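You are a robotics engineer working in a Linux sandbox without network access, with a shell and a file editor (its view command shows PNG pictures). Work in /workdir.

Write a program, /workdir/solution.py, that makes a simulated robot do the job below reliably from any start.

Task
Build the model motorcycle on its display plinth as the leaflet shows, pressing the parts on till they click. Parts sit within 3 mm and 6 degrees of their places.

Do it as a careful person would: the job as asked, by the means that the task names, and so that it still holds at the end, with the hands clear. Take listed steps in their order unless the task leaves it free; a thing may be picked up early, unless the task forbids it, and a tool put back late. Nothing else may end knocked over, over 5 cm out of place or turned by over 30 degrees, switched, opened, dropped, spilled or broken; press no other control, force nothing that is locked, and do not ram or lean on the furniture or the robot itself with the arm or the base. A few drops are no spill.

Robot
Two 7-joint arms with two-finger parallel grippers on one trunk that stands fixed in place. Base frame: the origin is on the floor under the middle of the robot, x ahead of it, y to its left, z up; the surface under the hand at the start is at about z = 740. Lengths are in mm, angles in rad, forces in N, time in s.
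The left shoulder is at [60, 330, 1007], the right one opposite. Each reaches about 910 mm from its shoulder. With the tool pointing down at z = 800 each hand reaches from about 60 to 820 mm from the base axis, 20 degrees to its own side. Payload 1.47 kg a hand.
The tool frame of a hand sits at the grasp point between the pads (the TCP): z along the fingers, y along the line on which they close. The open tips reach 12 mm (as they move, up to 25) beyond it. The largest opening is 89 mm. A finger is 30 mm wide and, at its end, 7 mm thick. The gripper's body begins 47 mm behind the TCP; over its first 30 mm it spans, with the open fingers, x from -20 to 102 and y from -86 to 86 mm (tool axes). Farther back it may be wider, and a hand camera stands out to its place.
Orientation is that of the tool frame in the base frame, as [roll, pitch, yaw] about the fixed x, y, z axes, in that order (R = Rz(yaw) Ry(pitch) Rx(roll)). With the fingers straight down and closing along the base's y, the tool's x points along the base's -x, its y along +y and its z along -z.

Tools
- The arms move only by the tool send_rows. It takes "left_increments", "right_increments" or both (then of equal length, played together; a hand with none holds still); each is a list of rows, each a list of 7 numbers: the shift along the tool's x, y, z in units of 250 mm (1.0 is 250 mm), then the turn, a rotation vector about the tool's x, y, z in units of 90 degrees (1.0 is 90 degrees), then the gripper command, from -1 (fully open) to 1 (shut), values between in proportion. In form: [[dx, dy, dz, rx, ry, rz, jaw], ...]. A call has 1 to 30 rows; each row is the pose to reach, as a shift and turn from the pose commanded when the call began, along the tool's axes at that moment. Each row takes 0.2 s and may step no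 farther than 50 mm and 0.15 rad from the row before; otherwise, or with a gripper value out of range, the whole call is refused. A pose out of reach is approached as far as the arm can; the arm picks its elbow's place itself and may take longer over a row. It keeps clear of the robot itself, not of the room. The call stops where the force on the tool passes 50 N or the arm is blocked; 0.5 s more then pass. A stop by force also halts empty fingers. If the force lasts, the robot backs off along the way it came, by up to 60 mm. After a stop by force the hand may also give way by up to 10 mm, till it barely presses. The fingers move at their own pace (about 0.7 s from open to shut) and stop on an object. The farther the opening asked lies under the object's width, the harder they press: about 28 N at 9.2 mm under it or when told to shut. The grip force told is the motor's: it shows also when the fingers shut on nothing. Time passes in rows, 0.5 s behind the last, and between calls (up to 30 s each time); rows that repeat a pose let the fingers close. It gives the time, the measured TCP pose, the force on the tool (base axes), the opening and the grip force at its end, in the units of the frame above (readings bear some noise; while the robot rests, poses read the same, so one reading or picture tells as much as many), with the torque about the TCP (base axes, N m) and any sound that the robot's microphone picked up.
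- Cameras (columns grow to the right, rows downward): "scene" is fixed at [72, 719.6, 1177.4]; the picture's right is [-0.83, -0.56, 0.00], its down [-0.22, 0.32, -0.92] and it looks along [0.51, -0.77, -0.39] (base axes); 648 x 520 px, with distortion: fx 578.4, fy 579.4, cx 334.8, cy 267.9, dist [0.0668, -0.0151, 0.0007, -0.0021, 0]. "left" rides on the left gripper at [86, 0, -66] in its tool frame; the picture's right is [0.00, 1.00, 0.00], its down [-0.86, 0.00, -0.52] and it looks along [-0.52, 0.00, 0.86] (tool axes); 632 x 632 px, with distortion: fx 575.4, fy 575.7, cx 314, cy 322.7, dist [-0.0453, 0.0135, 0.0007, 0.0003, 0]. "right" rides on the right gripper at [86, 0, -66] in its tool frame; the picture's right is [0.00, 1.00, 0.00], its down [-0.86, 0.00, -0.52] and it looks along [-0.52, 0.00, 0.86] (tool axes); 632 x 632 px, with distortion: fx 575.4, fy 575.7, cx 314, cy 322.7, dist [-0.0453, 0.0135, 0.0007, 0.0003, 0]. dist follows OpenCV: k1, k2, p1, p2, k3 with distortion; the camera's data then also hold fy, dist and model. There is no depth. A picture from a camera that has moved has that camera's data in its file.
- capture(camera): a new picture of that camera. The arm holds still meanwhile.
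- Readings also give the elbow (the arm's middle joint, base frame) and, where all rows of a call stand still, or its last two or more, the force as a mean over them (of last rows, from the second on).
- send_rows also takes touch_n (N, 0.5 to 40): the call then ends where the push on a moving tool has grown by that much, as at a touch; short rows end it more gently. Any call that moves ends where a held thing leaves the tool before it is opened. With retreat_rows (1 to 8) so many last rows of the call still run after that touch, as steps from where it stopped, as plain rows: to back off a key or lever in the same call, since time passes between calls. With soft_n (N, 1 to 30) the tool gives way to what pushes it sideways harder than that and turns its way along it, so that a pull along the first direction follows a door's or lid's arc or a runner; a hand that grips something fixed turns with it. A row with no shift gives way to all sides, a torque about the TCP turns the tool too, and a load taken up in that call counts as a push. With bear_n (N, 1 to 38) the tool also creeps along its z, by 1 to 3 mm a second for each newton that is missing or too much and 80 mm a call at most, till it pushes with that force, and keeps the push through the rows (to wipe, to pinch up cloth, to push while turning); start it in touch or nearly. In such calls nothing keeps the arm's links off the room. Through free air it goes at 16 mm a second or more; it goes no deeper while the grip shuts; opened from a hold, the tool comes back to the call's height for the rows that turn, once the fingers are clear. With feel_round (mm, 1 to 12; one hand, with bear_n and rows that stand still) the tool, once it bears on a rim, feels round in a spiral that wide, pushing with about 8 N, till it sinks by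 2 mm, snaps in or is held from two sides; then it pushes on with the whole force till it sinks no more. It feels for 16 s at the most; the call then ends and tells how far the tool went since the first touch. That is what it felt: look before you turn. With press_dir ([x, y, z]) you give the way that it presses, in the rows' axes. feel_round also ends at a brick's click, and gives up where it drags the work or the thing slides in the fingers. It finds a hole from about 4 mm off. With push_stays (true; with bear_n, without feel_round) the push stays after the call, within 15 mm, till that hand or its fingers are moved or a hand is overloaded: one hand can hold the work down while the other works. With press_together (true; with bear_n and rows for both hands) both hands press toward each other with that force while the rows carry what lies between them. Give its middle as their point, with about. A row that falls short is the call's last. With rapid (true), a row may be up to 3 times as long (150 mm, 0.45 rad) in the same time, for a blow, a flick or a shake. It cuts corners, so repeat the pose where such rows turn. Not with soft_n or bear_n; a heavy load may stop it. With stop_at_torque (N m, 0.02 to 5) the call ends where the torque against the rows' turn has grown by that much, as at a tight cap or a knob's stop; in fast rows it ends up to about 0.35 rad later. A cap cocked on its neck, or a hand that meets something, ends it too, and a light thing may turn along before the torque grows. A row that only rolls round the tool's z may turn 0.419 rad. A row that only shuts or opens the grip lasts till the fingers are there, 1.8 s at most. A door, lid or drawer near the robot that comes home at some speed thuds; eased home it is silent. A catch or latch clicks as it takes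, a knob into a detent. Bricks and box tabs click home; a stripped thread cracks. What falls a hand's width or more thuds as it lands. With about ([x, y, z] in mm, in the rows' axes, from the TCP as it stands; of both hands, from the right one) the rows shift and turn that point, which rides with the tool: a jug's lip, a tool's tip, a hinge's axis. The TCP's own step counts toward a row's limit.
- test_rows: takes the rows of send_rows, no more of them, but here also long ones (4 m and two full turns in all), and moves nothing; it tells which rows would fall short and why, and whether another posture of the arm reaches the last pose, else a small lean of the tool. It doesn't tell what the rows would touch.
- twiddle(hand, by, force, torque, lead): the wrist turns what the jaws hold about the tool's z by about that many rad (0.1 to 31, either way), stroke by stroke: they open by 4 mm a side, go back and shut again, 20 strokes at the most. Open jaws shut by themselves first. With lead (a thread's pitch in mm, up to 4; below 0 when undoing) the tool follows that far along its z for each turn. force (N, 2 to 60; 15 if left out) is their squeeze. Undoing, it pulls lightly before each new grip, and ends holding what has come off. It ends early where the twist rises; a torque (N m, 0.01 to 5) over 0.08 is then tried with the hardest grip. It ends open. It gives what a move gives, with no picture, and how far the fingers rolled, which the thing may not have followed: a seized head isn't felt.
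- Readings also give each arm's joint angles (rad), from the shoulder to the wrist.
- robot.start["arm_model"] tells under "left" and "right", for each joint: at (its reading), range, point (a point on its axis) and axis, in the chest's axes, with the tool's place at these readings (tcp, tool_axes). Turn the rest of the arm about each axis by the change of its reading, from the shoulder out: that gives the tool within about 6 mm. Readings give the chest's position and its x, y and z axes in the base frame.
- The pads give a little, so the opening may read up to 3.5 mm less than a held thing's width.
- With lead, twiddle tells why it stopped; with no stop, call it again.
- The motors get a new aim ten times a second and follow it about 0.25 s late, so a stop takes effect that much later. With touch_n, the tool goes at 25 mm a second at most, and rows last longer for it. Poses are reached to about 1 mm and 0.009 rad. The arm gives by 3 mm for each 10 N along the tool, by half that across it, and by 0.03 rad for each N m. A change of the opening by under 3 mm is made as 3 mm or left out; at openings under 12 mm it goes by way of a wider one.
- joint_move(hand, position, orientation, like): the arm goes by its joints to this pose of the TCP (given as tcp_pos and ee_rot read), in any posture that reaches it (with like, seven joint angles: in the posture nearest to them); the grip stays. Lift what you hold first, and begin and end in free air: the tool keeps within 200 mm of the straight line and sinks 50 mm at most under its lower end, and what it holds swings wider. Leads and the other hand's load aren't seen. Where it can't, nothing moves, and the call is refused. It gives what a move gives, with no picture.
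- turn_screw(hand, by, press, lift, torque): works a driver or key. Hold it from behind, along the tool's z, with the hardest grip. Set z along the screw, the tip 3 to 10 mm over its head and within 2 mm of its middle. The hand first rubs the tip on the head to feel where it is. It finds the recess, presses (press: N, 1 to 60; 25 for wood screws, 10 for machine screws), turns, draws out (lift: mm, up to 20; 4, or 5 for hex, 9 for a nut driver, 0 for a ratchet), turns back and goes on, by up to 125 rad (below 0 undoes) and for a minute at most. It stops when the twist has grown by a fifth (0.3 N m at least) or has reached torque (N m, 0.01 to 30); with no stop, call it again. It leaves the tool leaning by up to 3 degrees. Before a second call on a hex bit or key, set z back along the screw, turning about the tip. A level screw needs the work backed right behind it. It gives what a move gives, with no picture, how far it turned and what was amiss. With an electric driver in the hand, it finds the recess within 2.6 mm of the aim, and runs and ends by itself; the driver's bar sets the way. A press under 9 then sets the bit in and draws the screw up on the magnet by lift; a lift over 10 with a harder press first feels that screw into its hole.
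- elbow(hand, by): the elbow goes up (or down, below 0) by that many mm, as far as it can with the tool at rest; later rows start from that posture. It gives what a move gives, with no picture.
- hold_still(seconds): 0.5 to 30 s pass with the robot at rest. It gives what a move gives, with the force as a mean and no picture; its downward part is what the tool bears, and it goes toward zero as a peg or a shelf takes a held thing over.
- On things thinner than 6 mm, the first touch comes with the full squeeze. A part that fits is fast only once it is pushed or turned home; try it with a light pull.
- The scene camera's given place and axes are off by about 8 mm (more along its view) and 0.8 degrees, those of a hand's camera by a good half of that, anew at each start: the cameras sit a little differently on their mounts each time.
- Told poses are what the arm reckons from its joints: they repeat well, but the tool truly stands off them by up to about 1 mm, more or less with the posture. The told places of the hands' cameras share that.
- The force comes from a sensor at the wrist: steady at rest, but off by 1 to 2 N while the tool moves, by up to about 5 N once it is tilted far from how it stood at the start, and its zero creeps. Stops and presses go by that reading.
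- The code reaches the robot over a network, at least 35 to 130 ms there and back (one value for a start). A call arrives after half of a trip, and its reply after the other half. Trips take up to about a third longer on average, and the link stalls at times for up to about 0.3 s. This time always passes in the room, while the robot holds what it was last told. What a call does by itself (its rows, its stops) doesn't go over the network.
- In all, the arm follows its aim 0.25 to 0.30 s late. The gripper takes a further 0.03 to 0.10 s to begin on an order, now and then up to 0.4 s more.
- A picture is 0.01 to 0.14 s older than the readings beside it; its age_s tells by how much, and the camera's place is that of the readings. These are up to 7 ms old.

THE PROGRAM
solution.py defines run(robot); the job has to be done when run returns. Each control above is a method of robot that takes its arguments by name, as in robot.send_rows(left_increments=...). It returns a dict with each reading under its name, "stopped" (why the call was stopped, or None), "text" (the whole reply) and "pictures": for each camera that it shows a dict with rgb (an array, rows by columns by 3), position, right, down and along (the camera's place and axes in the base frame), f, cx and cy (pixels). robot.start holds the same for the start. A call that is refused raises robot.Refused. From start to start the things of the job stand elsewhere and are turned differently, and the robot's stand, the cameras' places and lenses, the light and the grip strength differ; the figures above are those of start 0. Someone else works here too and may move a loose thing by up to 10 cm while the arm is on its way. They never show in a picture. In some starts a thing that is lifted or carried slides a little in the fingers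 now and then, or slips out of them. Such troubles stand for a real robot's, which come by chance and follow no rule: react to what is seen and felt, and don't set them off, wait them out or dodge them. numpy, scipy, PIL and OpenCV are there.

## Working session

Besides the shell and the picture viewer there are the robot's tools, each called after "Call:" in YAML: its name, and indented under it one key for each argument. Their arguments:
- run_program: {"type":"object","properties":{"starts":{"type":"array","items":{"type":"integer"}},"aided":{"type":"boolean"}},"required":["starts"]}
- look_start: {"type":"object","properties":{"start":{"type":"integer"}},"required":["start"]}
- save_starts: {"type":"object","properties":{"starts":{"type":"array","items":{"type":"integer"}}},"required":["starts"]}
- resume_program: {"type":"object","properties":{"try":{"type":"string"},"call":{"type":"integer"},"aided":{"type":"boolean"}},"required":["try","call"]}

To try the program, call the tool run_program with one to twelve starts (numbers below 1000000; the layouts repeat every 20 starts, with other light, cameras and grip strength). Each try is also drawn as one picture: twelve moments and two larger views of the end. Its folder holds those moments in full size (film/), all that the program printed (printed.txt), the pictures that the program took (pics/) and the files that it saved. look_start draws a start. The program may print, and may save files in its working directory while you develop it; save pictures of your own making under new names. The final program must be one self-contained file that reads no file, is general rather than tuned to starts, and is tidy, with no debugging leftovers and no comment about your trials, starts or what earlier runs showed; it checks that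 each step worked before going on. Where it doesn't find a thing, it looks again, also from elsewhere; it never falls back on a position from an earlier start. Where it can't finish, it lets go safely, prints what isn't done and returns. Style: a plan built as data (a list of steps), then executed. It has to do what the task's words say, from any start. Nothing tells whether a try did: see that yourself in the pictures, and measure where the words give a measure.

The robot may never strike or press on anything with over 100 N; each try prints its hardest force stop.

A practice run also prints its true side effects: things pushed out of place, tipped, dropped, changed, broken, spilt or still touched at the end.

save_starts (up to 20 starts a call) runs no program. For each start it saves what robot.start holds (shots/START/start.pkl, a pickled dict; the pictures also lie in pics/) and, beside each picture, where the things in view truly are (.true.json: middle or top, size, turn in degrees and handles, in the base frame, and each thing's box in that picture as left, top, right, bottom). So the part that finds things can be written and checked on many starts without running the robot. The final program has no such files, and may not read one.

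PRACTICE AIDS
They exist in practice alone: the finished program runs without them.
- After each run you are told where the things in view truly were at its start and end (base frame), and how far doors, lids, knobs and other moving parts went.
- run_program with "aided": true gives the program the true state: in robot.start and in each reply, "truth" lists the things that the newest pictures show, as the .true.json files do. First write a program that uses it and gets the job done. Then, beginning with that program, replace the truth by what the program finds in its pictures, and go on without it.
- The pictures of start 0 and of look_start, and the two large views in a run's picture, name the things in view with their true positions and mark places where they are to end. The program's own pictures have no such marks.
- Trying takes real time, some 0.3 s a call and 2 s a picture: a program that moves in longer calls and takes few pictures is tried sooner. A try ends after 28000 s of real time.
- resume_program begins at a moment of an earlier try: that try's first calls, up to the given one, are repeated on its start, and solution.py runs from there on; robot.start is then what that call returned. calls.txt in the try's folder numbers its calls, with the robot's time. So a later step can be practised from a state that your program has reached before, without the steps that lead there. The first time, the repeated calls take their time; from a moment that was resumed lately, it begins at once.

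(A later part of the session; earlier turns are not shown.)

Call:
run_program:
  starts: [220,221,222,223,224,225,226,227,228,229,230,231]

```text
start 220: the program ran to its end; ended at 818 s after 677 calls; force stops 0; side effects: none; picture: runs/053_start220/film.png
truly, at the start (base frame, mm): wide wheel middle [680.0, 328.0, 799.0], turned -84.0 degrees; narrow wheel middle [751.0, -308.0, 799.0], turned -84.0 degrees; finned cylinder middle [502.0, -491.0, 753.0], turned -172.0 degrees; finned cylinder middle [505.0, -199.0, 765.0], turned -84.0 degrees; pillion pad middle [476.0, 265.0, 752.0], turned -84.0 degrees; leather pannier middle [402.0, 353.0, 764.0], turned -84.0 degrees; leather pannier middle [413.0, 258.0, 764.0], turned -84.0 degrees; main frame middle [521.0, 101.0, 796.0], turned -84.0 degrees; engine block middle [548.0, -104.0, 771.0], turned -84.0 degrees; twin exhaust middle [440.0, 72.0, 778.0], turned -84.0 degrees; frame backbone middle [609.0, -341.0, 785.0], turned -84.0 degrees; rear fender middle [565.0, 320.0, 776.0], turned -84.0 degrees; painted tank middle [461.0, -102.0, 760.0], turned -84.0 degrees; rider saddle middle [465.0, 364.0, 752.0], turned -84.0 degrees; front fork middle [682.0, -346.0, 807.0], turned -84.0 degrees; round headlamp middle [502.0, -285.0, 771.0], turned -84.0 degrees
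truly, at the end (base frame, mm): wide wheel middle [643.0, 138.0, 815.0], turned -84.0 degrees; narrow wheel middle [672.0, -131.0, 815.0], turned 96.0 degrees; finned cylinder middle [656.0, 15.0, 843.0], turned -2.0 degrees; finned cylinder middle [661.0, -29.0, 843.0], turned -81.0 degrees; pillion pad middle [643.0, 130.0, 883.0], turned -84.0 degrees; leather pannier middle [603.0, 138.0, 844.0], turned -84.0 degrees; leather pannier middle [682.0, 147.0, 844.0], turned -83.0 degrees; main frame middle [652.0, 32.0, 832.0], turned -84.0 degrees; engine block middle [658.0, 11.0, 812.0], turned -84.0 degrees; twin exhaust middle [624.0, 42.0, 818.0], turned -83.0 degrees; frame backbone middle [659.0, -8.0, 886.0], turned -84.0 degrees; rear fender middle [643.0, 136.0, 853.0], turned -84.0 degrees; painted tank middle [660.0, -19.0, 898.0], turned -84.0 degrees; rider saddle middle [650.0, 69.0, 871.0], turned -84.0 degrees; front fork middle [672.0, -121.0, 865.0], turned -84.0 degrees; round headlamp middle [671.0, -109.0, 903.0], turned -84.0 degrees
The motorcycle is built.

start 221: the program ran to its end; ended at 755 s after 574 calls; force stops 0; side effects: none; picture: runs/053_start221/film.png
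truly, at the start (base frame, mm): wide wheel middle [598.0, 208.0, 799.0], turned -86.0 degrees; narrow wheel middle [643.0, -430.0, 799.0], turned -86.0 degrees; finned cylinder middle [464.0, -307.0, 765.0], turned -86.0 degrees; finned cylinder middle [402.0, -311.0, 765.0], turned -86.0 degrees; pillion pad middle [392.0, 154.0, 752.0], turned -86.0 degrees; leather pannier middle [322.0, 244.0, 764.0], turned -86.0 degrees; leather pannier middle [329.0, 150.0, 764.0], turned -86.0 degrees; main frame middle [430.0, -12.0, 796.0], turned -86.0 degrees; engine block middle [449.0, -218.0, 771.0], turned -86.0 degrees; twin exhaust middle [348.0, -38.0, 778.0], turned -86.0 degrees; frame backbone middle [499.0, -458.0, 785.0], turned -86.0 degrees; rear fender middle [483.0, 205.0, 776.0], turned -86.0 degrees; painted tank middle [362.0, -213.0, 760.0], turned -86.0 degrees; rider saddle middle [385.0, 253.0, 752.0], turned -86.0 degrees; front fork middle [572.0, -465.0, 807.0], turned -86.0 degrees; round headlamp middle [395.0, -397.0, 771.0], turned -86.0 degrees
truly, at the end (base frame, mm): wide wheel middle [554.0, 21.0, 815.0], turned -87.0 degrees; narrow wheel middle [572.0, -251.0, 815.0], turned -86.0 degrees; finned cylinder middle [565.0, -148.0, 843.0], turned -89.0 degrees; pillion pad middle [555.0, 12.0, 883.0], turned -87.0 degrees; leather pannier middle [514.0, 22.0, 844.0], turned -86.0 degrees; leather pannier middle [594.0, 27.0, 844.0], turned -86.0 degrees; main frame middle [558.0, -86.0, 832.0], turned -86.0 degrees; engine block middle [563.0, -107.0, 812.0], turned -86.0 degrees; twin exhaust middle [531.0, -75.0, 818.0], turned -86.0 degrees; frame backbone middle [564.0, -126.0, 886.0], turned -86.0 degrees; rear fender middle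 [554.0, 19.0, 853.0], turned -86.0 degrees; painted tank middle [564.0, -137.0, 898.0], turned -86.0 degrees; rider saddle middle [558.0, -49.0, 871.0], turned -86.0 degrees; front fork middle [571.0, -240.0, 865.0], turned -86.0 degrees; round headlamp middle [571.0, -228.0, 903.0], turned -87.0 degrees; pullback handlebar middle [568.0, -186.0, 941.0], turned -86.0 degrees
Setback: the frame slipped out of the fingers.
Setback: the tank slipped out of the fingers.
The motorcycle is built.

start 222: the program ran to its end; ended at 806 s after 640 calls; force stops 0; side effects: none; picture: runs/053_start222/film.png
truly, at the start (base frame, mm): wide wheel middle [662.0, 174.0, 799.0], turned -93.0 degrees; narrow wheel middle [623.0, -465.0, 799.0], turned -93.0 degrees; finned cylinder middle [462.0, -319.0, 765.0], turned -93.0 degrees; finned cylinder middle [400.0, -316.0, 765.0], turned -93.0 degrees; pillion pad middle [450.0, 147.0, 752.0], turned -93.0 degrees; leather pannier middle [393.0, 246.0, 764.0], turned -93.0 degrees; leather pannier middle [387.0, 151.0, 764.0], turned -93.0 degrees; main frame middle [467.0, -22.0, 796.0], turned -93.0 degrees; engine block middle [458.0, -229.0, 771.0], turned -93.0 degrees; twin exhaust middle [382.0, -38.0, 778.0], turned -93.0 degrees; frame backbone middle [477.0, -474.0, 785.0], turned -93.0 degrees; rear fender middle [547.0, 185.0, 776.0], turned -93.0 degrees; painted tank middle [373.0, -213.0, 760.0], turned -93.0 degrees; rider saddle middle [456.0, 246.0, 752.0], turned -93.0 degrees; front fork middle [529.0, -484.0, 767.0], turned 26.0 degrees; round headlamp middle [382.0, -400.0, 771.0], turned -93.0 degrees
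truly, at the end (base frame, mm): wide wheel middle [593.0, -6.0, 815.0], turned -94.0 degrees; narrow wheel middle [576.0, -277.0, 815.0], turned -94.0 degrees; finned cylinder middle [585.0, -129.0, 843.0], turned -94.0 degrees; finned cylinder middle [583.0, -174.0, 843.0], turned -97.0 degrees; pillion pad middle [593.0, -14.0, 883.0], turned -94.0 degrees; leather pannier middle [554.0, 1.0, 844.0], turned -93.0 degrees; leather pannier middle [633.0, -4.0, 844.0], turned -94.0 degrees; main frame middle [584.0, -112.0, 832.0], turned -94.0 degrees; engine block middle [586.0, -134.0, 812.0], turned -93.0 degrees; twin exhaust middle [558.0, -97.0, 818.0], turned -93.0 degrees; frame backbone middle [584.0, -152.0, 886.0], turned -94.0 degrees; rear fender middle [593.0, -8.0, 853.0], turned -94.0 degrees; painted tank middle [583.0, -164.0, 898.0], turned -94.0 degrees; rider saddle middle [589.0, -76.0, 871.0], turned -95.0 degrees; front fork middle [577.0, -266.0, 865.0], turned -94.0 degrees; round headlamp middle [578.0, -254.0, 903.0], turned -95.0 degrees
The motorcycle is built.

start 223: the program ran to its end; ended at 642 s after 529 calls; force stops 0; side effects: none; picture: runs/053_start223/film.png
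truly, at the start (base frame, mm): wide wheel middle [671.0, 138.0, 799.0], turned -92.0 degrees; narrow wheel middle [643.0, -501.0, 799.0], turned -92.0 degrees; finned cylinder middle [479.0, -359.0, 765.0], turned -92.0 degrees; finned cylinder middle [417.0, -356.0, 765.0], turned -92.0 degrees; pillion pad middle [460.0, 107.0, 752.0], turned -92.0 degrees; leather pannier middle [401.0, 205.0, 764.0], turned -92.0 degrees; leather pannier middle [397.0, 110.0, 764.0], turned -92.0 degrees; main frame middle [479.0, -62.0, 796.0], turned -92.0 degrees; engine block middle [474.0, -269.0, 771.0], turned -92.0 degrees; twin exhaust middle [395.0, -78.0, 778.0], turned -92.0 degrees; frame backbone middle [498.0, -513.0, 785.0], turned -92.0 degrees; rear fender middle [556.0, 147.0, 776.0], turned -92.0 degrees; painted tank middle [389.0, -254.0, 760.0], turned -92.0 degrees; rider saddle middle [464.0, 206.0, 752.0], turned -92.0 degrees; front fork middle [569.0, -528.0, 807.0], turned -92.0 degrees; round headlamp middle [401.0, -440.0, 771.0], turned -92.0 degrees
truly, at the end (base frame, mm): wide wheel middle [605.0, -44.0, 815.0], turned -93.0 degrees; narrow wheel middle [593.0, -316.0, 815.0], turned -93.0 degrees; finned cylinder middle [599.0, -167.0, 843.0], turned -58.0 degrees; finned cylinder middle [597.0, -212.0, 843.0], turned -93.0 degrees; pillion pad middle [604.0, -52.0, 883.0], turned -93.0 degrees; leather pannier middle [565.0, -38.0, 844.0], turned -93.0 degrees; leather pannier middle [645.0, -41.0, 844.0], turned -93.0 degrees; main frame middle [597.0, -150.0, 832.0], turned -92.0 degrees; engine block middle [600.0, -172.0, 812.0], turned -93.0 degrees; twin exhaust middle [571.0, -136.0, 818.0], turned -92.0 degrees; frame backbone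 middle [598.0, -190.0, 886.0], turned -92.0 degrees; rear fender middle [605.0, -46.0, 853.0], turned -93.0 degrees; painted tank middle [598.0, -202.0, 898.0], turned -93.0 degrees; rider saddle middle [602.0, -114.0, 871.0], turned -93.0 degrees; front fork middle [594.0, -305.0, 865.0], turned -93.0 degrees; round headlamp middle [594.0, -292.0, 903.0], turned -92.0 degrees
The motorcycle is built.

start 224: the program ran to its end; ended at 629 s after 517 calls; force stops 0; side effects: none; picture: runs/053_start224/film.png
truly, at the start (base frame, mm): wide wheel middle [623.0, 313.0, 799.0], turned -84.0 degrees; narrow wheel middle [684.0, -324.0, 799.0], turned -84.0 degrees; finned cylinder middle [502.0, -206.0, 765.0], turned -84.0 degrees; finned cylinder middle [440.0, -212.0, 765.0], turned -84.0 degrees; pillion pad middle [417.0, 253.0, 752.0], turned -84.0 degrees; leather pannier middle [346.0, 342.0, 764.0], turned -84.0 degrees; leather pannier middle [355.0, 247.0, 764.0], turned -84.0 degrees; main frame middle [460.0, 88.0, 796.0], turned -84.0 degrees; engine block middle [484.0, -117.0, 771.0], turned -84.0 degrees; twin exhaust middle [379.0, 60.0, 778.0], turned -84.0 degrees; frame backbone middle [542.0, -355.0, 785.0], turned -84.0 degrees; rear fender middle [508.0, 306.0, 776.0], turned -84.0 degrees; painted tank middle [398.0, -114.0, 760.0], turned -84.0 degrees; rider saddle middle [408.0, 352.0, 752.0], turned -84.0 degrees; front fork middle [614.0, -361.0, 807.0], turned -84.0 degrees; round headlamp middle [435.0, -297.0, 771.0], turned -84.0 degrees
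truly, at the end (base frame, mm): wide wheel middle [583.0, 123.0, 815.0], turned -85.0 degrees; narrow wheel middle [608.0, -148.0, 815.0], turned -85.0 degrees; finned cylinder middle [594.0, 0.0, 843.0], turned -84.0 degrees; finned cylinder middle [598.0, -45.0, 843.0], turned -81.0 degrees; pillion pad middle [584.0, 114.0, 883.0], turned -85.0 degrees; leather pannier middle [543.0, 124.0, 844.0], turned -85.0 degrees; leather pannier middle [623.0, 130.0, 844.0], turned -85.0 degrees; main frame middle [590.0, 17.0, 832.0], turned -85.0 degrees; engine block middle [596.0, -4.0, 812.0], turned -85.0 degrees; twin exhaust middle [562.0, 27.0, 818.0], turned -84.0 degrees; frame backbone middle [596.0, -23.0, 886.0], turned -85.0 degrees; rear fender middle [584.0, 121.0, 853.0], turned -85.0 degrees; painted tank middle [597.0, -34.0, 898.0], turned -85.0 degrees; rider saddle middle [589.0, 53.0, 871.0], turned -85.0 degrees; front fork middle [607.0, -137.0, 865.0], turned -84.0 degrees; round headlamp middle [606.0, -125.0, 903.0], turned -85.0 degrees
The motorcycle is built.

start 225: the program ran to its end; ended at 641 s after 536 calls; force stops 0; side effects: none; picture: runs/053_start225/film.png
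truly, at the start (base frame, mm): wide wheel middle [632.0, 357.0, 799.0], turned -89.0 degrees; narrow wheel middle [642.0, -283.0, 799.0], turned -89.0 degrees; finned cylinder middle [470.0, -151.0, 765.0], turned -89.0 degrees; finned cylinder middle [408.0, -152.0, 765.0], turned -89.0 degrees; pillion pad middle [423.0, 314.0, 752.0], turned -89.0 degrees; leather pannier middle [359.0, 408.0, 764.0], turned -89.0 degrees; leather pannier middle [360.0, 313.0, 764.0], turned -89.0 degrees; main frame middle [453.0, 146.0, 796.0], turned -89.0 degrees; engine block middle [460.0, -61.0, 771.0], turned -89.0 degrees; twin exhaust middle [369.0, 124.0, 778.0], turned -89.0 degrees; frame backbone middle [497.0, -303.0, 785.0], turned -89.0 degrees; rear fender middle [517.0, 359.0, 776.0], turned -89.0 degrees; painted tank middle [374.0, -51.0, 760.0], turned -89.0 degrees; rider saddle middle [421.0, 413.0, 752.0], turned -89.0 degrees; front fork middle [570.0, -314.0, 807.0], turned -89.0 degrees; round headlamp middle [396.0, -237.0, 771.0], turned -89.0 degrees
truly, at the end (base frame, mm): wide wheel middle [576.0, 171.0, 815.0], turned -89.0 degrees; narrow wheel middle [580.0, -101.0, 815.0], turned -89.0 degrees; finned cylinder middle [578.0, 47.0, 843.0], turned -26.0 degrees; finned cylinder middle [579.0, 2.0, 843.0], turned -86.0 degrees; pillion pad middle [577.0, 162.0, 883.0], turned -89.0 degrees; leather pannier middle [537.0, 174.0, 844.0], turned -89.0 degrees; leather pannier middle [616.0, 175.0, 844.0], turned -89.0 degrees; main frame middle [575.0, 64.0, 832.0], turned -89.0 degrees; engine block middle [579.0, 42.0, 812.0], turned -89.0 degrees; twin exhaust middle [548.0, 76.0, 818.0], turned -89.0 degrees; frame backbone middle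 [579.0, 24.0, 886.0], turned -89.0 degrees; rear fender middle [577.0, 168.0, 853.0], turned -89.0 degrees; painted tank middle [579.0, 12.0, 898.0], turned -89.0 degrees; rider saddle middle [578.0, 100.0, 871.0], turned -88.0 degrees; front fork middle [580.0, -91.0, 865.0], turned -89.0 degrees; pullback handlebar middle [580.0, -37.0, 941.0], turned -89.0 degrees
Setback: the frame is not where it seemed to be.
The motorcycle is built.

start 226: the program ran to its end; ended at 688 s after 593 calls; force stops 0; side effects: none; picture: runs/053_start226/film.png
truly, at the start (base frame, mm): wide wheel middle [639.0, 373.0, 799.0], turned -12.0 degrees; narrow wheel middle [632.0, -414.0, 799.0], turned 86.0 degrees; finned cylinder middle [455.0, -208.0, 765.0], turned -89.0 degrees; finned cylinder middle [393.0, -209.0, 765.0], turned -89.0 degrees; pillion pad middle [407.0, 256.0, 752.0], turned -89.0 degrees; leather pannier middle [342.0, 350.0, 764.0], turned -89.0 degrees; leather pannier middle [344.0, 255.0, 764.0], turned -89.0 degrees; main frame middle [437.0, 89.0, 796.0], turned -89.0 degrees; engine block middle [444.0, -118.0, 771.0], turned -89.0 degrees; twin exhaust middle [354.0, 67.0, 778.0], turned -89.0 degrees; frame backbone middle [483.0, -360.0, 785.0], turned -89.0 degrees; rear fender middle [501.0, 302.0, 776.0], turned -89.0 degrees; painted tank middle [358.0, -109.0, 760.0], turned -89.0 degrees; rider saddle middle [405.0, 355.0, 752.0], turned -89.0 degrees; front fork middle [555.0, -371.0, 807.0], turned -89.0 degrees; round headlamp middle [381.0, -294.0, 771.0], turned -89.0 degrees
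truly, at the end (base frame, mm): wide wheel middle [562.0, 114.0, 815.0], turned 91.0 degrees; narrow wheel middle [567.0, -157.0, 815.0], turned 91.0 degrees; finned cylinder middle [564.0, -10.0, 843.0], turned -89.0 degrees; finned cylinder middle [565.0, -54.0, 843.0], turned -86.0 degrees; pillion pad middle [562.0, 105.0, 883.0], turned -90.0 degrees; leather pannier middle [522.0, 118.0, 844.0], turned -89.0 degrees; leather pannier middle [602.0, 118.0, 844.0], turned -90.0 degrees; main frame middle [561.0, 8.0, 832.0], turned -89.0 degrees; engine block middle [565.0, -14.0, 812.0], turned -89.0 degrees; twin exhaust middle [534.0, 20.0, 818.0], turned -88.0 degrees; frame backbone middle [565.0, -33.0, 886.0], turned -89.0 degrees; rear fender middle [562.0, 112.0, 853.0], turned -89.0 degrees; painted tank middle [565.0, -44.0, 898.0], turned -89.0 degrees; rider saddle middle [563.0, 44.0, 871.0], turned -89.0 degrees; front fork middle [567.0, -147.0, 865.0], turned -89.0 degrees; pullback handlebar middle [566.0, -93.0, 941.0], turned -89.0 degrees
The motorcycle is built.

start 227: the program ran to its end; ended at 821 s after 680 calls; force stops 0; side effects: none; picture: runs/053_start227/film.png
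truly, at the start (base frame, mm): wide wheel middle [596.0, 321.0, 799.0], turned -86.0 degrees; narrow wheel middle [642.0, -318.0, 799.0], turned -86.0 degrees; finned cylinder middle [463.0, -195.0, 765.0], turned -86.0 degrees; finned cylinder middle [401.0, -200.0, 765.0], turned -86.0 degrees; pillion pad middle [389.0, 266.0, 752.0], turned -86.0 degrees; leather pannier middle [320.0, 356.0, 764.0], turned -86.0 degrees; leather pannier middle [327.0, 261.0, 764.0], turned -86.0 degrees; main frame middle [428.0, 100.0, 796.0], turned -86.0 degrees; engine block middle [447.0, -106.0, 771.0], turned -86.0 degrees; twin exhaust middle [347.0, 74.0, 778.0], turned -86.0 degrees; frame backbone middle [499.0, -346.0, 785.0], turned -86.0 degrees; rear fender middle [481.0, 317.0, 776.0], turned -86.0 degrees; painted tank middle [361.0, -101.0, 760.0], turned -86.0 degrees; rider saddle middle [382.0, 364.0, 752.0], turned -86.0 degrees; front fork middle [596.0, -381.0, 774.0], turned -69.0 degrees; round headlamp middle [394.0, -285.0, 771.0], turned -86.0 degrees
truly, at the end (base frame, mm): wide wheel middle [552.0, 133.0, 815.0], turned -86.0 degrees; narrow wheel middle [571.0, -139.0, 815.0], turned -86.0 degrees; finned cylinder middle [561.0, 9.0, 843.0], turned -85.0 degrees; finned cylinder middle [564.0, -35.0, 843.0], turned 6.0 degrees; pillion pad middle [553.0, 124.0, 883.0], turned -86.0 degrees; leather pannier middle [512.0, 134.0, 844.0], turned -86.0 degrees; leather pannier middle [592.0, 140.0, 844.0], turned -86.0 degrees; main frame middle [557.0, 26.0, 832.0], turned -86.0 degrees; engine block middle [562.0, 5.0, 812.0], turned -86.0 degrees; twin exhaust middle [530.0, 37.0, 818.0], turned -86.0 degrees; frame backbone middle [563.0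, -14.0, 886.0], turned -86.0 degrees; rear fender middle [552.0, 131.0, 853.0], turned -86.0 degrees; painted tank middle [564.0, -25.0, 898.0], turned -86.0 degrees; rider saddle middle [557.0, 63.0, 871.0], turned -86.0 degrees; front fork middle [571.0, -128.0, 865.0], turned -86.0 degrees; pullback handlebar middle [567.0, -74.0, 941.0], turned -86.0 degrees
Setback: the front cylinder slipped out of the fingers.
Setback: the front cylinder missed its pegs.
Setback: the front cylinder missed its pegs.
Setback: the exhaust missed its pegs.
Setback: the pillion pad missed its pegs.
The motorcycle is built.

start 228: the program ran to its end; ended at 806 s after 651 calls; force stops 0; side effects: none; picture: runs/053_start228/film.png
truly, at the start (base frame, mm): wide wheel middle [626.0, 376.0, 799.0], turned -85.0 degrees; narrow wheel middle [685.0, -261.0, 799.0], turned -85.0 degrees; finned cylinder middle [504.0, -142.0, 765.0], turned -85.0 degrees; finned cylinder middle [442.0, -148.0, 765.0], turned -85.0 degrees; pillion pad middle [420.0, 317.0, 752.0], turned -85.0 degrees; leather pannier middle [349.0, 406.0, 764.0], turned -85.0 degrees; leather pannier middle [358.0, 311.0, 764.0], turned -85.0 degrees; main frame middle [463.0, 152.0, 796.0], turned -85.0 degrees; engine block middle [486.0, -53.0, 771.0], turned -85.0 degrees; twin exhaust middle [382.0, 124.0, 778.0], turned -85.0 degrees; frame backbone middle [569.0, -351.0, 753.0], turned 92.0 degrees; rear fender middle [511.0, 370.0, 776.0], turned -85.0 degrees; painted tank middle [400.0, -51.0, 760.0], turned -85.0 degrees; rider saddle middle [411.0, 416.0, 752.0], turned -85.0 degrees; front fork middle [616.0, -298.0, 807.0], turned -85.0 degrees; round headlamp middle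 [437.0, -234.0, 771.0], turned -85.0 degrees
truly, at the end (base frame, mm): wide wheel middle [586.0, 186.0, 815.0], turned -85.0 degrees; narrow wheel middle [611.0, -85.0, 815.0], turned -84.0 degrees; finned cylinder middle [598.0, 63.0, 843.0], turned -70.0 degrees; finned cylinder middle [602.0, 18.0, 843.0], turned -100.0 degrees; pillion pad middle [588.0, 177.0, 883.0], turned -85.0 degrees; leather pannier middle [546.0, 186.0, 844.0], turned -85.0 degrees; leather pannier middle [626.0, 194.0, 844.0], turned -85.0 degrees; main frame middle [593.0, 80.0, 832.0], turned -85.0 degrees; engine block middle [599.0, 59.0, 812.0], turned -85.0 degrees; twin exhaust middle [566.0, 90.0, 818.0], turned -85.0 degrees; frame backbone middle [600.0, 40.0, 886.0], turned -85.0 degrees; rear fender middle [587.0, 184.0, 853.0], turned -85.0 degrees; painted tank middle [601.0, 29.0, 898.0], turned -85.0 degrees; rider saddle middle [593.0, 116.0, 871.0], turned -84.0 degrees; front fork middle [611.0, -74.0, 865.0], turned -84.0 degrees; pullback handlebar middle [605.0, -20.0, 941.0], turned -84.0 degrees
Setback: the front cylinder is not where it seemed to be.
The motorcycle is built.

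start 229: the program ran to its end; ended at 691 s after 546 calls; force stops 0; side effects: none; picture: runs/053_start229/film.png
truly, at the start (base frame, mm): wide wheel middle [572.0, 215.0, 799.0], turned -90.0 degrees; narrow wheel middle [571.0, -425.0, 799.0], turned -90.0 degrees; finned cylinder middle [401.0, -290.0, 765.0], turned -90.0 degrees; finned cylinder middle [339.0, -290.0, 765.0], turned -90.0 degrees; pillion pad middle [362.0, 175.0, 752.0], turned -90.0 degrees; leather pannier middle [299.0, 270.0, 764.0], turned -90.0 degrees; leather pannier middle [299.0, 175.0, 764.0], turned -90.0 degrees; main frame middle [388.0, 7.0, 796.0], turned -90.0 degrees; engine block middle [392.0, -200.0, 771.0], turned -90.0 degrees; twin exhaust middle [305.0, -13.0, 778.0], turned -90.0 degrees; frame backbone middle [426.0, -443.0, 785.0], turned -90.0 degrees; rear fender middle [457.0, 219.0, 776.0], turned -90.0 degrees; painted tank middle [306.0, -189.0, 760.0], turned -90.0 degrees; rider saddle middle [362.0, 274.0, 752.0], turned -90.0 degrees; front fork middle [498.0, -455.0, 807.0], turned -90.0 degrees; round headlamp middle [326.0, -374.0, 771.0], turned -90.0 degrees
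truly, at the end (base frame, mm): wide wheel middle [515.0, 30.0, 815.0], turned -90.0 degrees; narrow wheel middle [514.0, -241.0, 815.0], turned -90.0 degrees; finned cylinder middle [514.0, -93.0, 843.0], turned -90.0 degrees; finned cylinder middle [514.0, -138.0, 843.0], turned -93.0 degrees; pillion pad middle [515.0, 22.0, 883.0], turned -91.0 degrees; leather pannier middle [474.0, 35.0, 844.0], turned -90.0 degrees; leather pannier middle [555.0, 34.0, 844.0], turned -91.0 degrees; main frame middle [511.0, -76.0, 832.0], turned -90.0 degrees; engine block middle [515.0, -98.0, 812.0], turned -90.0 degrees; twin exhaust middle [485.0, -63.0, 818.0], turned -90.0 degrees; frame backbone middle [514.0, -116.0, 886.0], turned -90.0 degrees; rear fender middle [514.0, 29.0, 853.0], turned -90.0 degrees; painted tank middle [514.0, -128.0, 898.0], turned -90.0 degrees; rider saddle middle [514.0, -40.0, 871.0], turned -90.0 degrees; front fork middle [514.0, -231.0, 865.0], turned -91.0 degrees; round headlamp middle [514.0, -218.0, 903.0], turned -91.0 degrees
Setback: the tank missed its pegs.
The motorcycle is built.

start 230: the program ran to its end; ended at 685 s after 546 calls; force stops 0; side effects: none; picture: runs/053_start230/film.png
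truly, at the start (base frame, mm): wide wheel middle [638.0, 204.0, 799.0], turned -89.0 degrees; narrow wheel middle [653.0, -436.0, 799.0], turned -89.0 degrees; finned cylinder middle [480.0, -305.0, 765.0], turned -89.0 degrees; finned cylinder middle [418.0, -306.0, 765.0], turned -89.0 degrees; pillion pad middle [429.0, 159.0, 752.0], turned -89.0 degrees; leather pannier middle [364.0, 253.0, 764.0], turned -89.0 degrees; leather pannier middle [366.0, 158.0, 764.0], turned -89.0 degrees; main frame middle [460.0, -9.0, 796.0], turned -89.0 degrees; engine block middle [469.0, -215.0, 771.0], turned -89.0 degrees; twin exhaust middle [377.0, -31.0, 778.0], turned -89.0 degrees; frame backbone middle [508.0, -457.0, 785.0], turned -89.0 degrees; rear fender middle [523.0, 205.0, 776.0], turned -89.0 degrees; painted tank middle [382.0, -206.0, 760.0], turned -89.0 degrees; rider saddle middle [426.0, 258.0, 752.0], turned -89.0 degrees; front fork middle [580.0, -468.0, 807.0], turned -89.0 degrees; round headlamp middle [407.0, -391.0, 771.0], turned -89.0 degrees
truly, at the end (base frame, mm): wide wheel middle [584.0, 18.0, 815.0], turned -89.0 degrees; narrow wheel middle [591.0, -254.0, 815.0], turned -89.0 degrees; finned cylinder middle [587.0, -106.0, 843.0], turned -89.0 degrees; finned cylinder middle [588.0, -151.0, 843.0], turned -86.0 degrees; pillion pad middle [585.0, 9.0, 883.0], turned -88.0 degrees; leather pannier middle [544.0, 21.0, 844.0], turned -89.0 degrees; leather pannier middle [624.0, 22.0, 844.0], turned -88.0 degrees; main frame middle [584.0, -89.0, 832.0], turned -89.0 degrees; engine block middle [588.0, -110.0, 812.0], turned -89.0 degrees; twin exhaust middle [557.0, -77.0, 818.0], turned -89.0 degrees; frame backbone middle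 [588.0, -129.0, 886.0], turned -89.0 degrees; rear fender middle [585.0, 16.0, 853.0], turned -89.0 degrees; painted tank middle [588.0, -140.0, 898.0], turned -89.0 degrees; rider saddle middle [586.0, -52.0, 871.0], turned -88.0 degrees; front fork middle [590.0, -243.0, 865.0], turned -89.0 degrees; round headlamp middle [590.0, -231.0, 903.0], turned -90.0 degrees
The motorcycle is built.

start 231: the program ran to its end; ended at 635 s after 536 calls; force stops 0; side effects: none; picture: runs/053_start231/film.png
truly, at the start (base frame, mm): wide wheel middle [537.0, 342.0, 799.0], turned -89.0 degrees; narrow wheel middle [547.0, -298.0, 799.0], turned -89.0 degrees; finned cylinder middle [375.0, -166.0, 765.0], turned -89.0 degrees; finned cylinder middle [313.0, -167.0, 765.0], turned -89.0 degrees; pillion pad middle [327.0, 299.0, 752.0], turned -89.0 degrees; leather pannier middle [263.0, 392.0, 764.0], turned -89.0 degrees; leather pannier middle [264.0, 297.0, 764.0], turned -89.0 degrees; main frame middle [357.0, 131.0, 796.0], turned -89.0 degrees; engine block middle [365.0, -76.0, 771.0], turned -89.0 degrees; twin exhaust middle [274.0, 109.0, 778.0], turned -89.0 degrees; frame backbone middle [403.0, -318.0, 785.0], turned -89.0 degrees; rear fender middle [422.0, 344.0, 776.0], turned -89.0 degrees; painted tank middle [278.0, -66.0, 760.0], turned -89.0 degrees; rider saddle middle [326.0, 398.0, 752.0], turned -89.0 degrees; front fork middle [475.0, -329.0, 807.0], turned -89.0 degrees; round headlamp middle [301.0, -252.0, 771.0], turned -89.0 degrees
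truly, at the end (base frame, mm): wide wheel middle [483.0, 156.0, 815.0], turned -89.0 degrees; narrow wheel middle [487.0, -115.0, 815.0], turned -89.0 degrees; finned cylinder middle [484.0, 33.0, 843.0], turned -89.0 degrees; finned cylinder middle [486.0, -12.0, 843.0], turned -92.0 degrees; pillion pad middle [483.0, 148.0, 883.0], turned -89.0 degrees; leather pannier middle [442.0, 160.0, 844.0], turned -89.0 degrees; leather pannier middle [523.0, 161.0, 844.0], turned -90.0 degrees; main frame middle [481.0, 50.0, 832.0], turned -89.0 degrees; engine block middle [485.0, 29.0, 812.0], turned -89.0 degrees; twin exhaust middle [454.0, 63.0, 818.0], turned -89.0 degrees; frame backbone middle [485.0, 10.0, 886.0], turned -89.0 degrees; rear fender middle [483.0, 155.0, 853.0], turned -89.0 degrees; painted tank middle [485.0, -1.0, 898.0], turned -89.0 degrees; rider saddle middle [484.0, 87.0, 871.0], turned -89.0 degrees; front fork middle [486.0, -105.0, 865.0], turned -89.0 degrees; round headlamp middle [486.0, -92.0, 903.0], turned -90.0 degrees
Setback: the frame missed its pegs.
The motorcycle is built.
```

```bash
cd /workdir/dev; cat ends.py bars.py; python ends.py 053; python bars.py 053
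```

```text
import sys,glob,pickle,cv2,numpy as np
ims=[]
for d in sorted(glob.glob(f'../runs/{sys.argv[1]}_start*')):
    f=sorted(glob.glob(d+'/pics/*_left.png')+glob.glob(d+'/pics/*_right.png'))
    im=cv2.imread(f[-1])[100:520]; im=((im/255.)**0.7*255).astype(np.uint8); cv2.putText(im,d[8:],(4,14),0,0.5,(0,255,255),1); ims.append(im)
while len(ims)%3: ims.append(ims[0]*0)
cv2.imwrite('/tmp/a.png',np.vstack([np.hstack(ims[i:i+3]) for i in range(0,len(ims),3)]))
import sys,glob,cv2,numpy as np,json
ims=[]
for d in sorted(glob.glob(f'../runs/{sys.argv[1]}_start*')):
    f=sorted(glob.glob(d+'/pics/*_left.png')+glob.glob(d+'/pics/*_right.png'))[:-1]
    def z(p): return json.load(open(p[:-3]+'json'))['position'][2]
    k=max(i for i,p in enumerate(f) if p.endswith('right.png') and i<len(f)-14)
    im=cv2.imread(f[k])[150:632]; im=((im/255.)**0.7*255).astype(np.uint8); im=cv2.resize(im,None,fx=.66,fy=.66,interpolation=cv2.INTER_AREA); cv2.putText(im,d[8:],(4,14),0,0.5,(0,255,255),1); ims.append(im)
while len(ims)%4: ims.append(ims[0]*0)
cv2.imwrite('/tmp/b.png',np.vstack([np.hstack(ims[i:i+4]) for i in range(0,len(ims),4)]))
```

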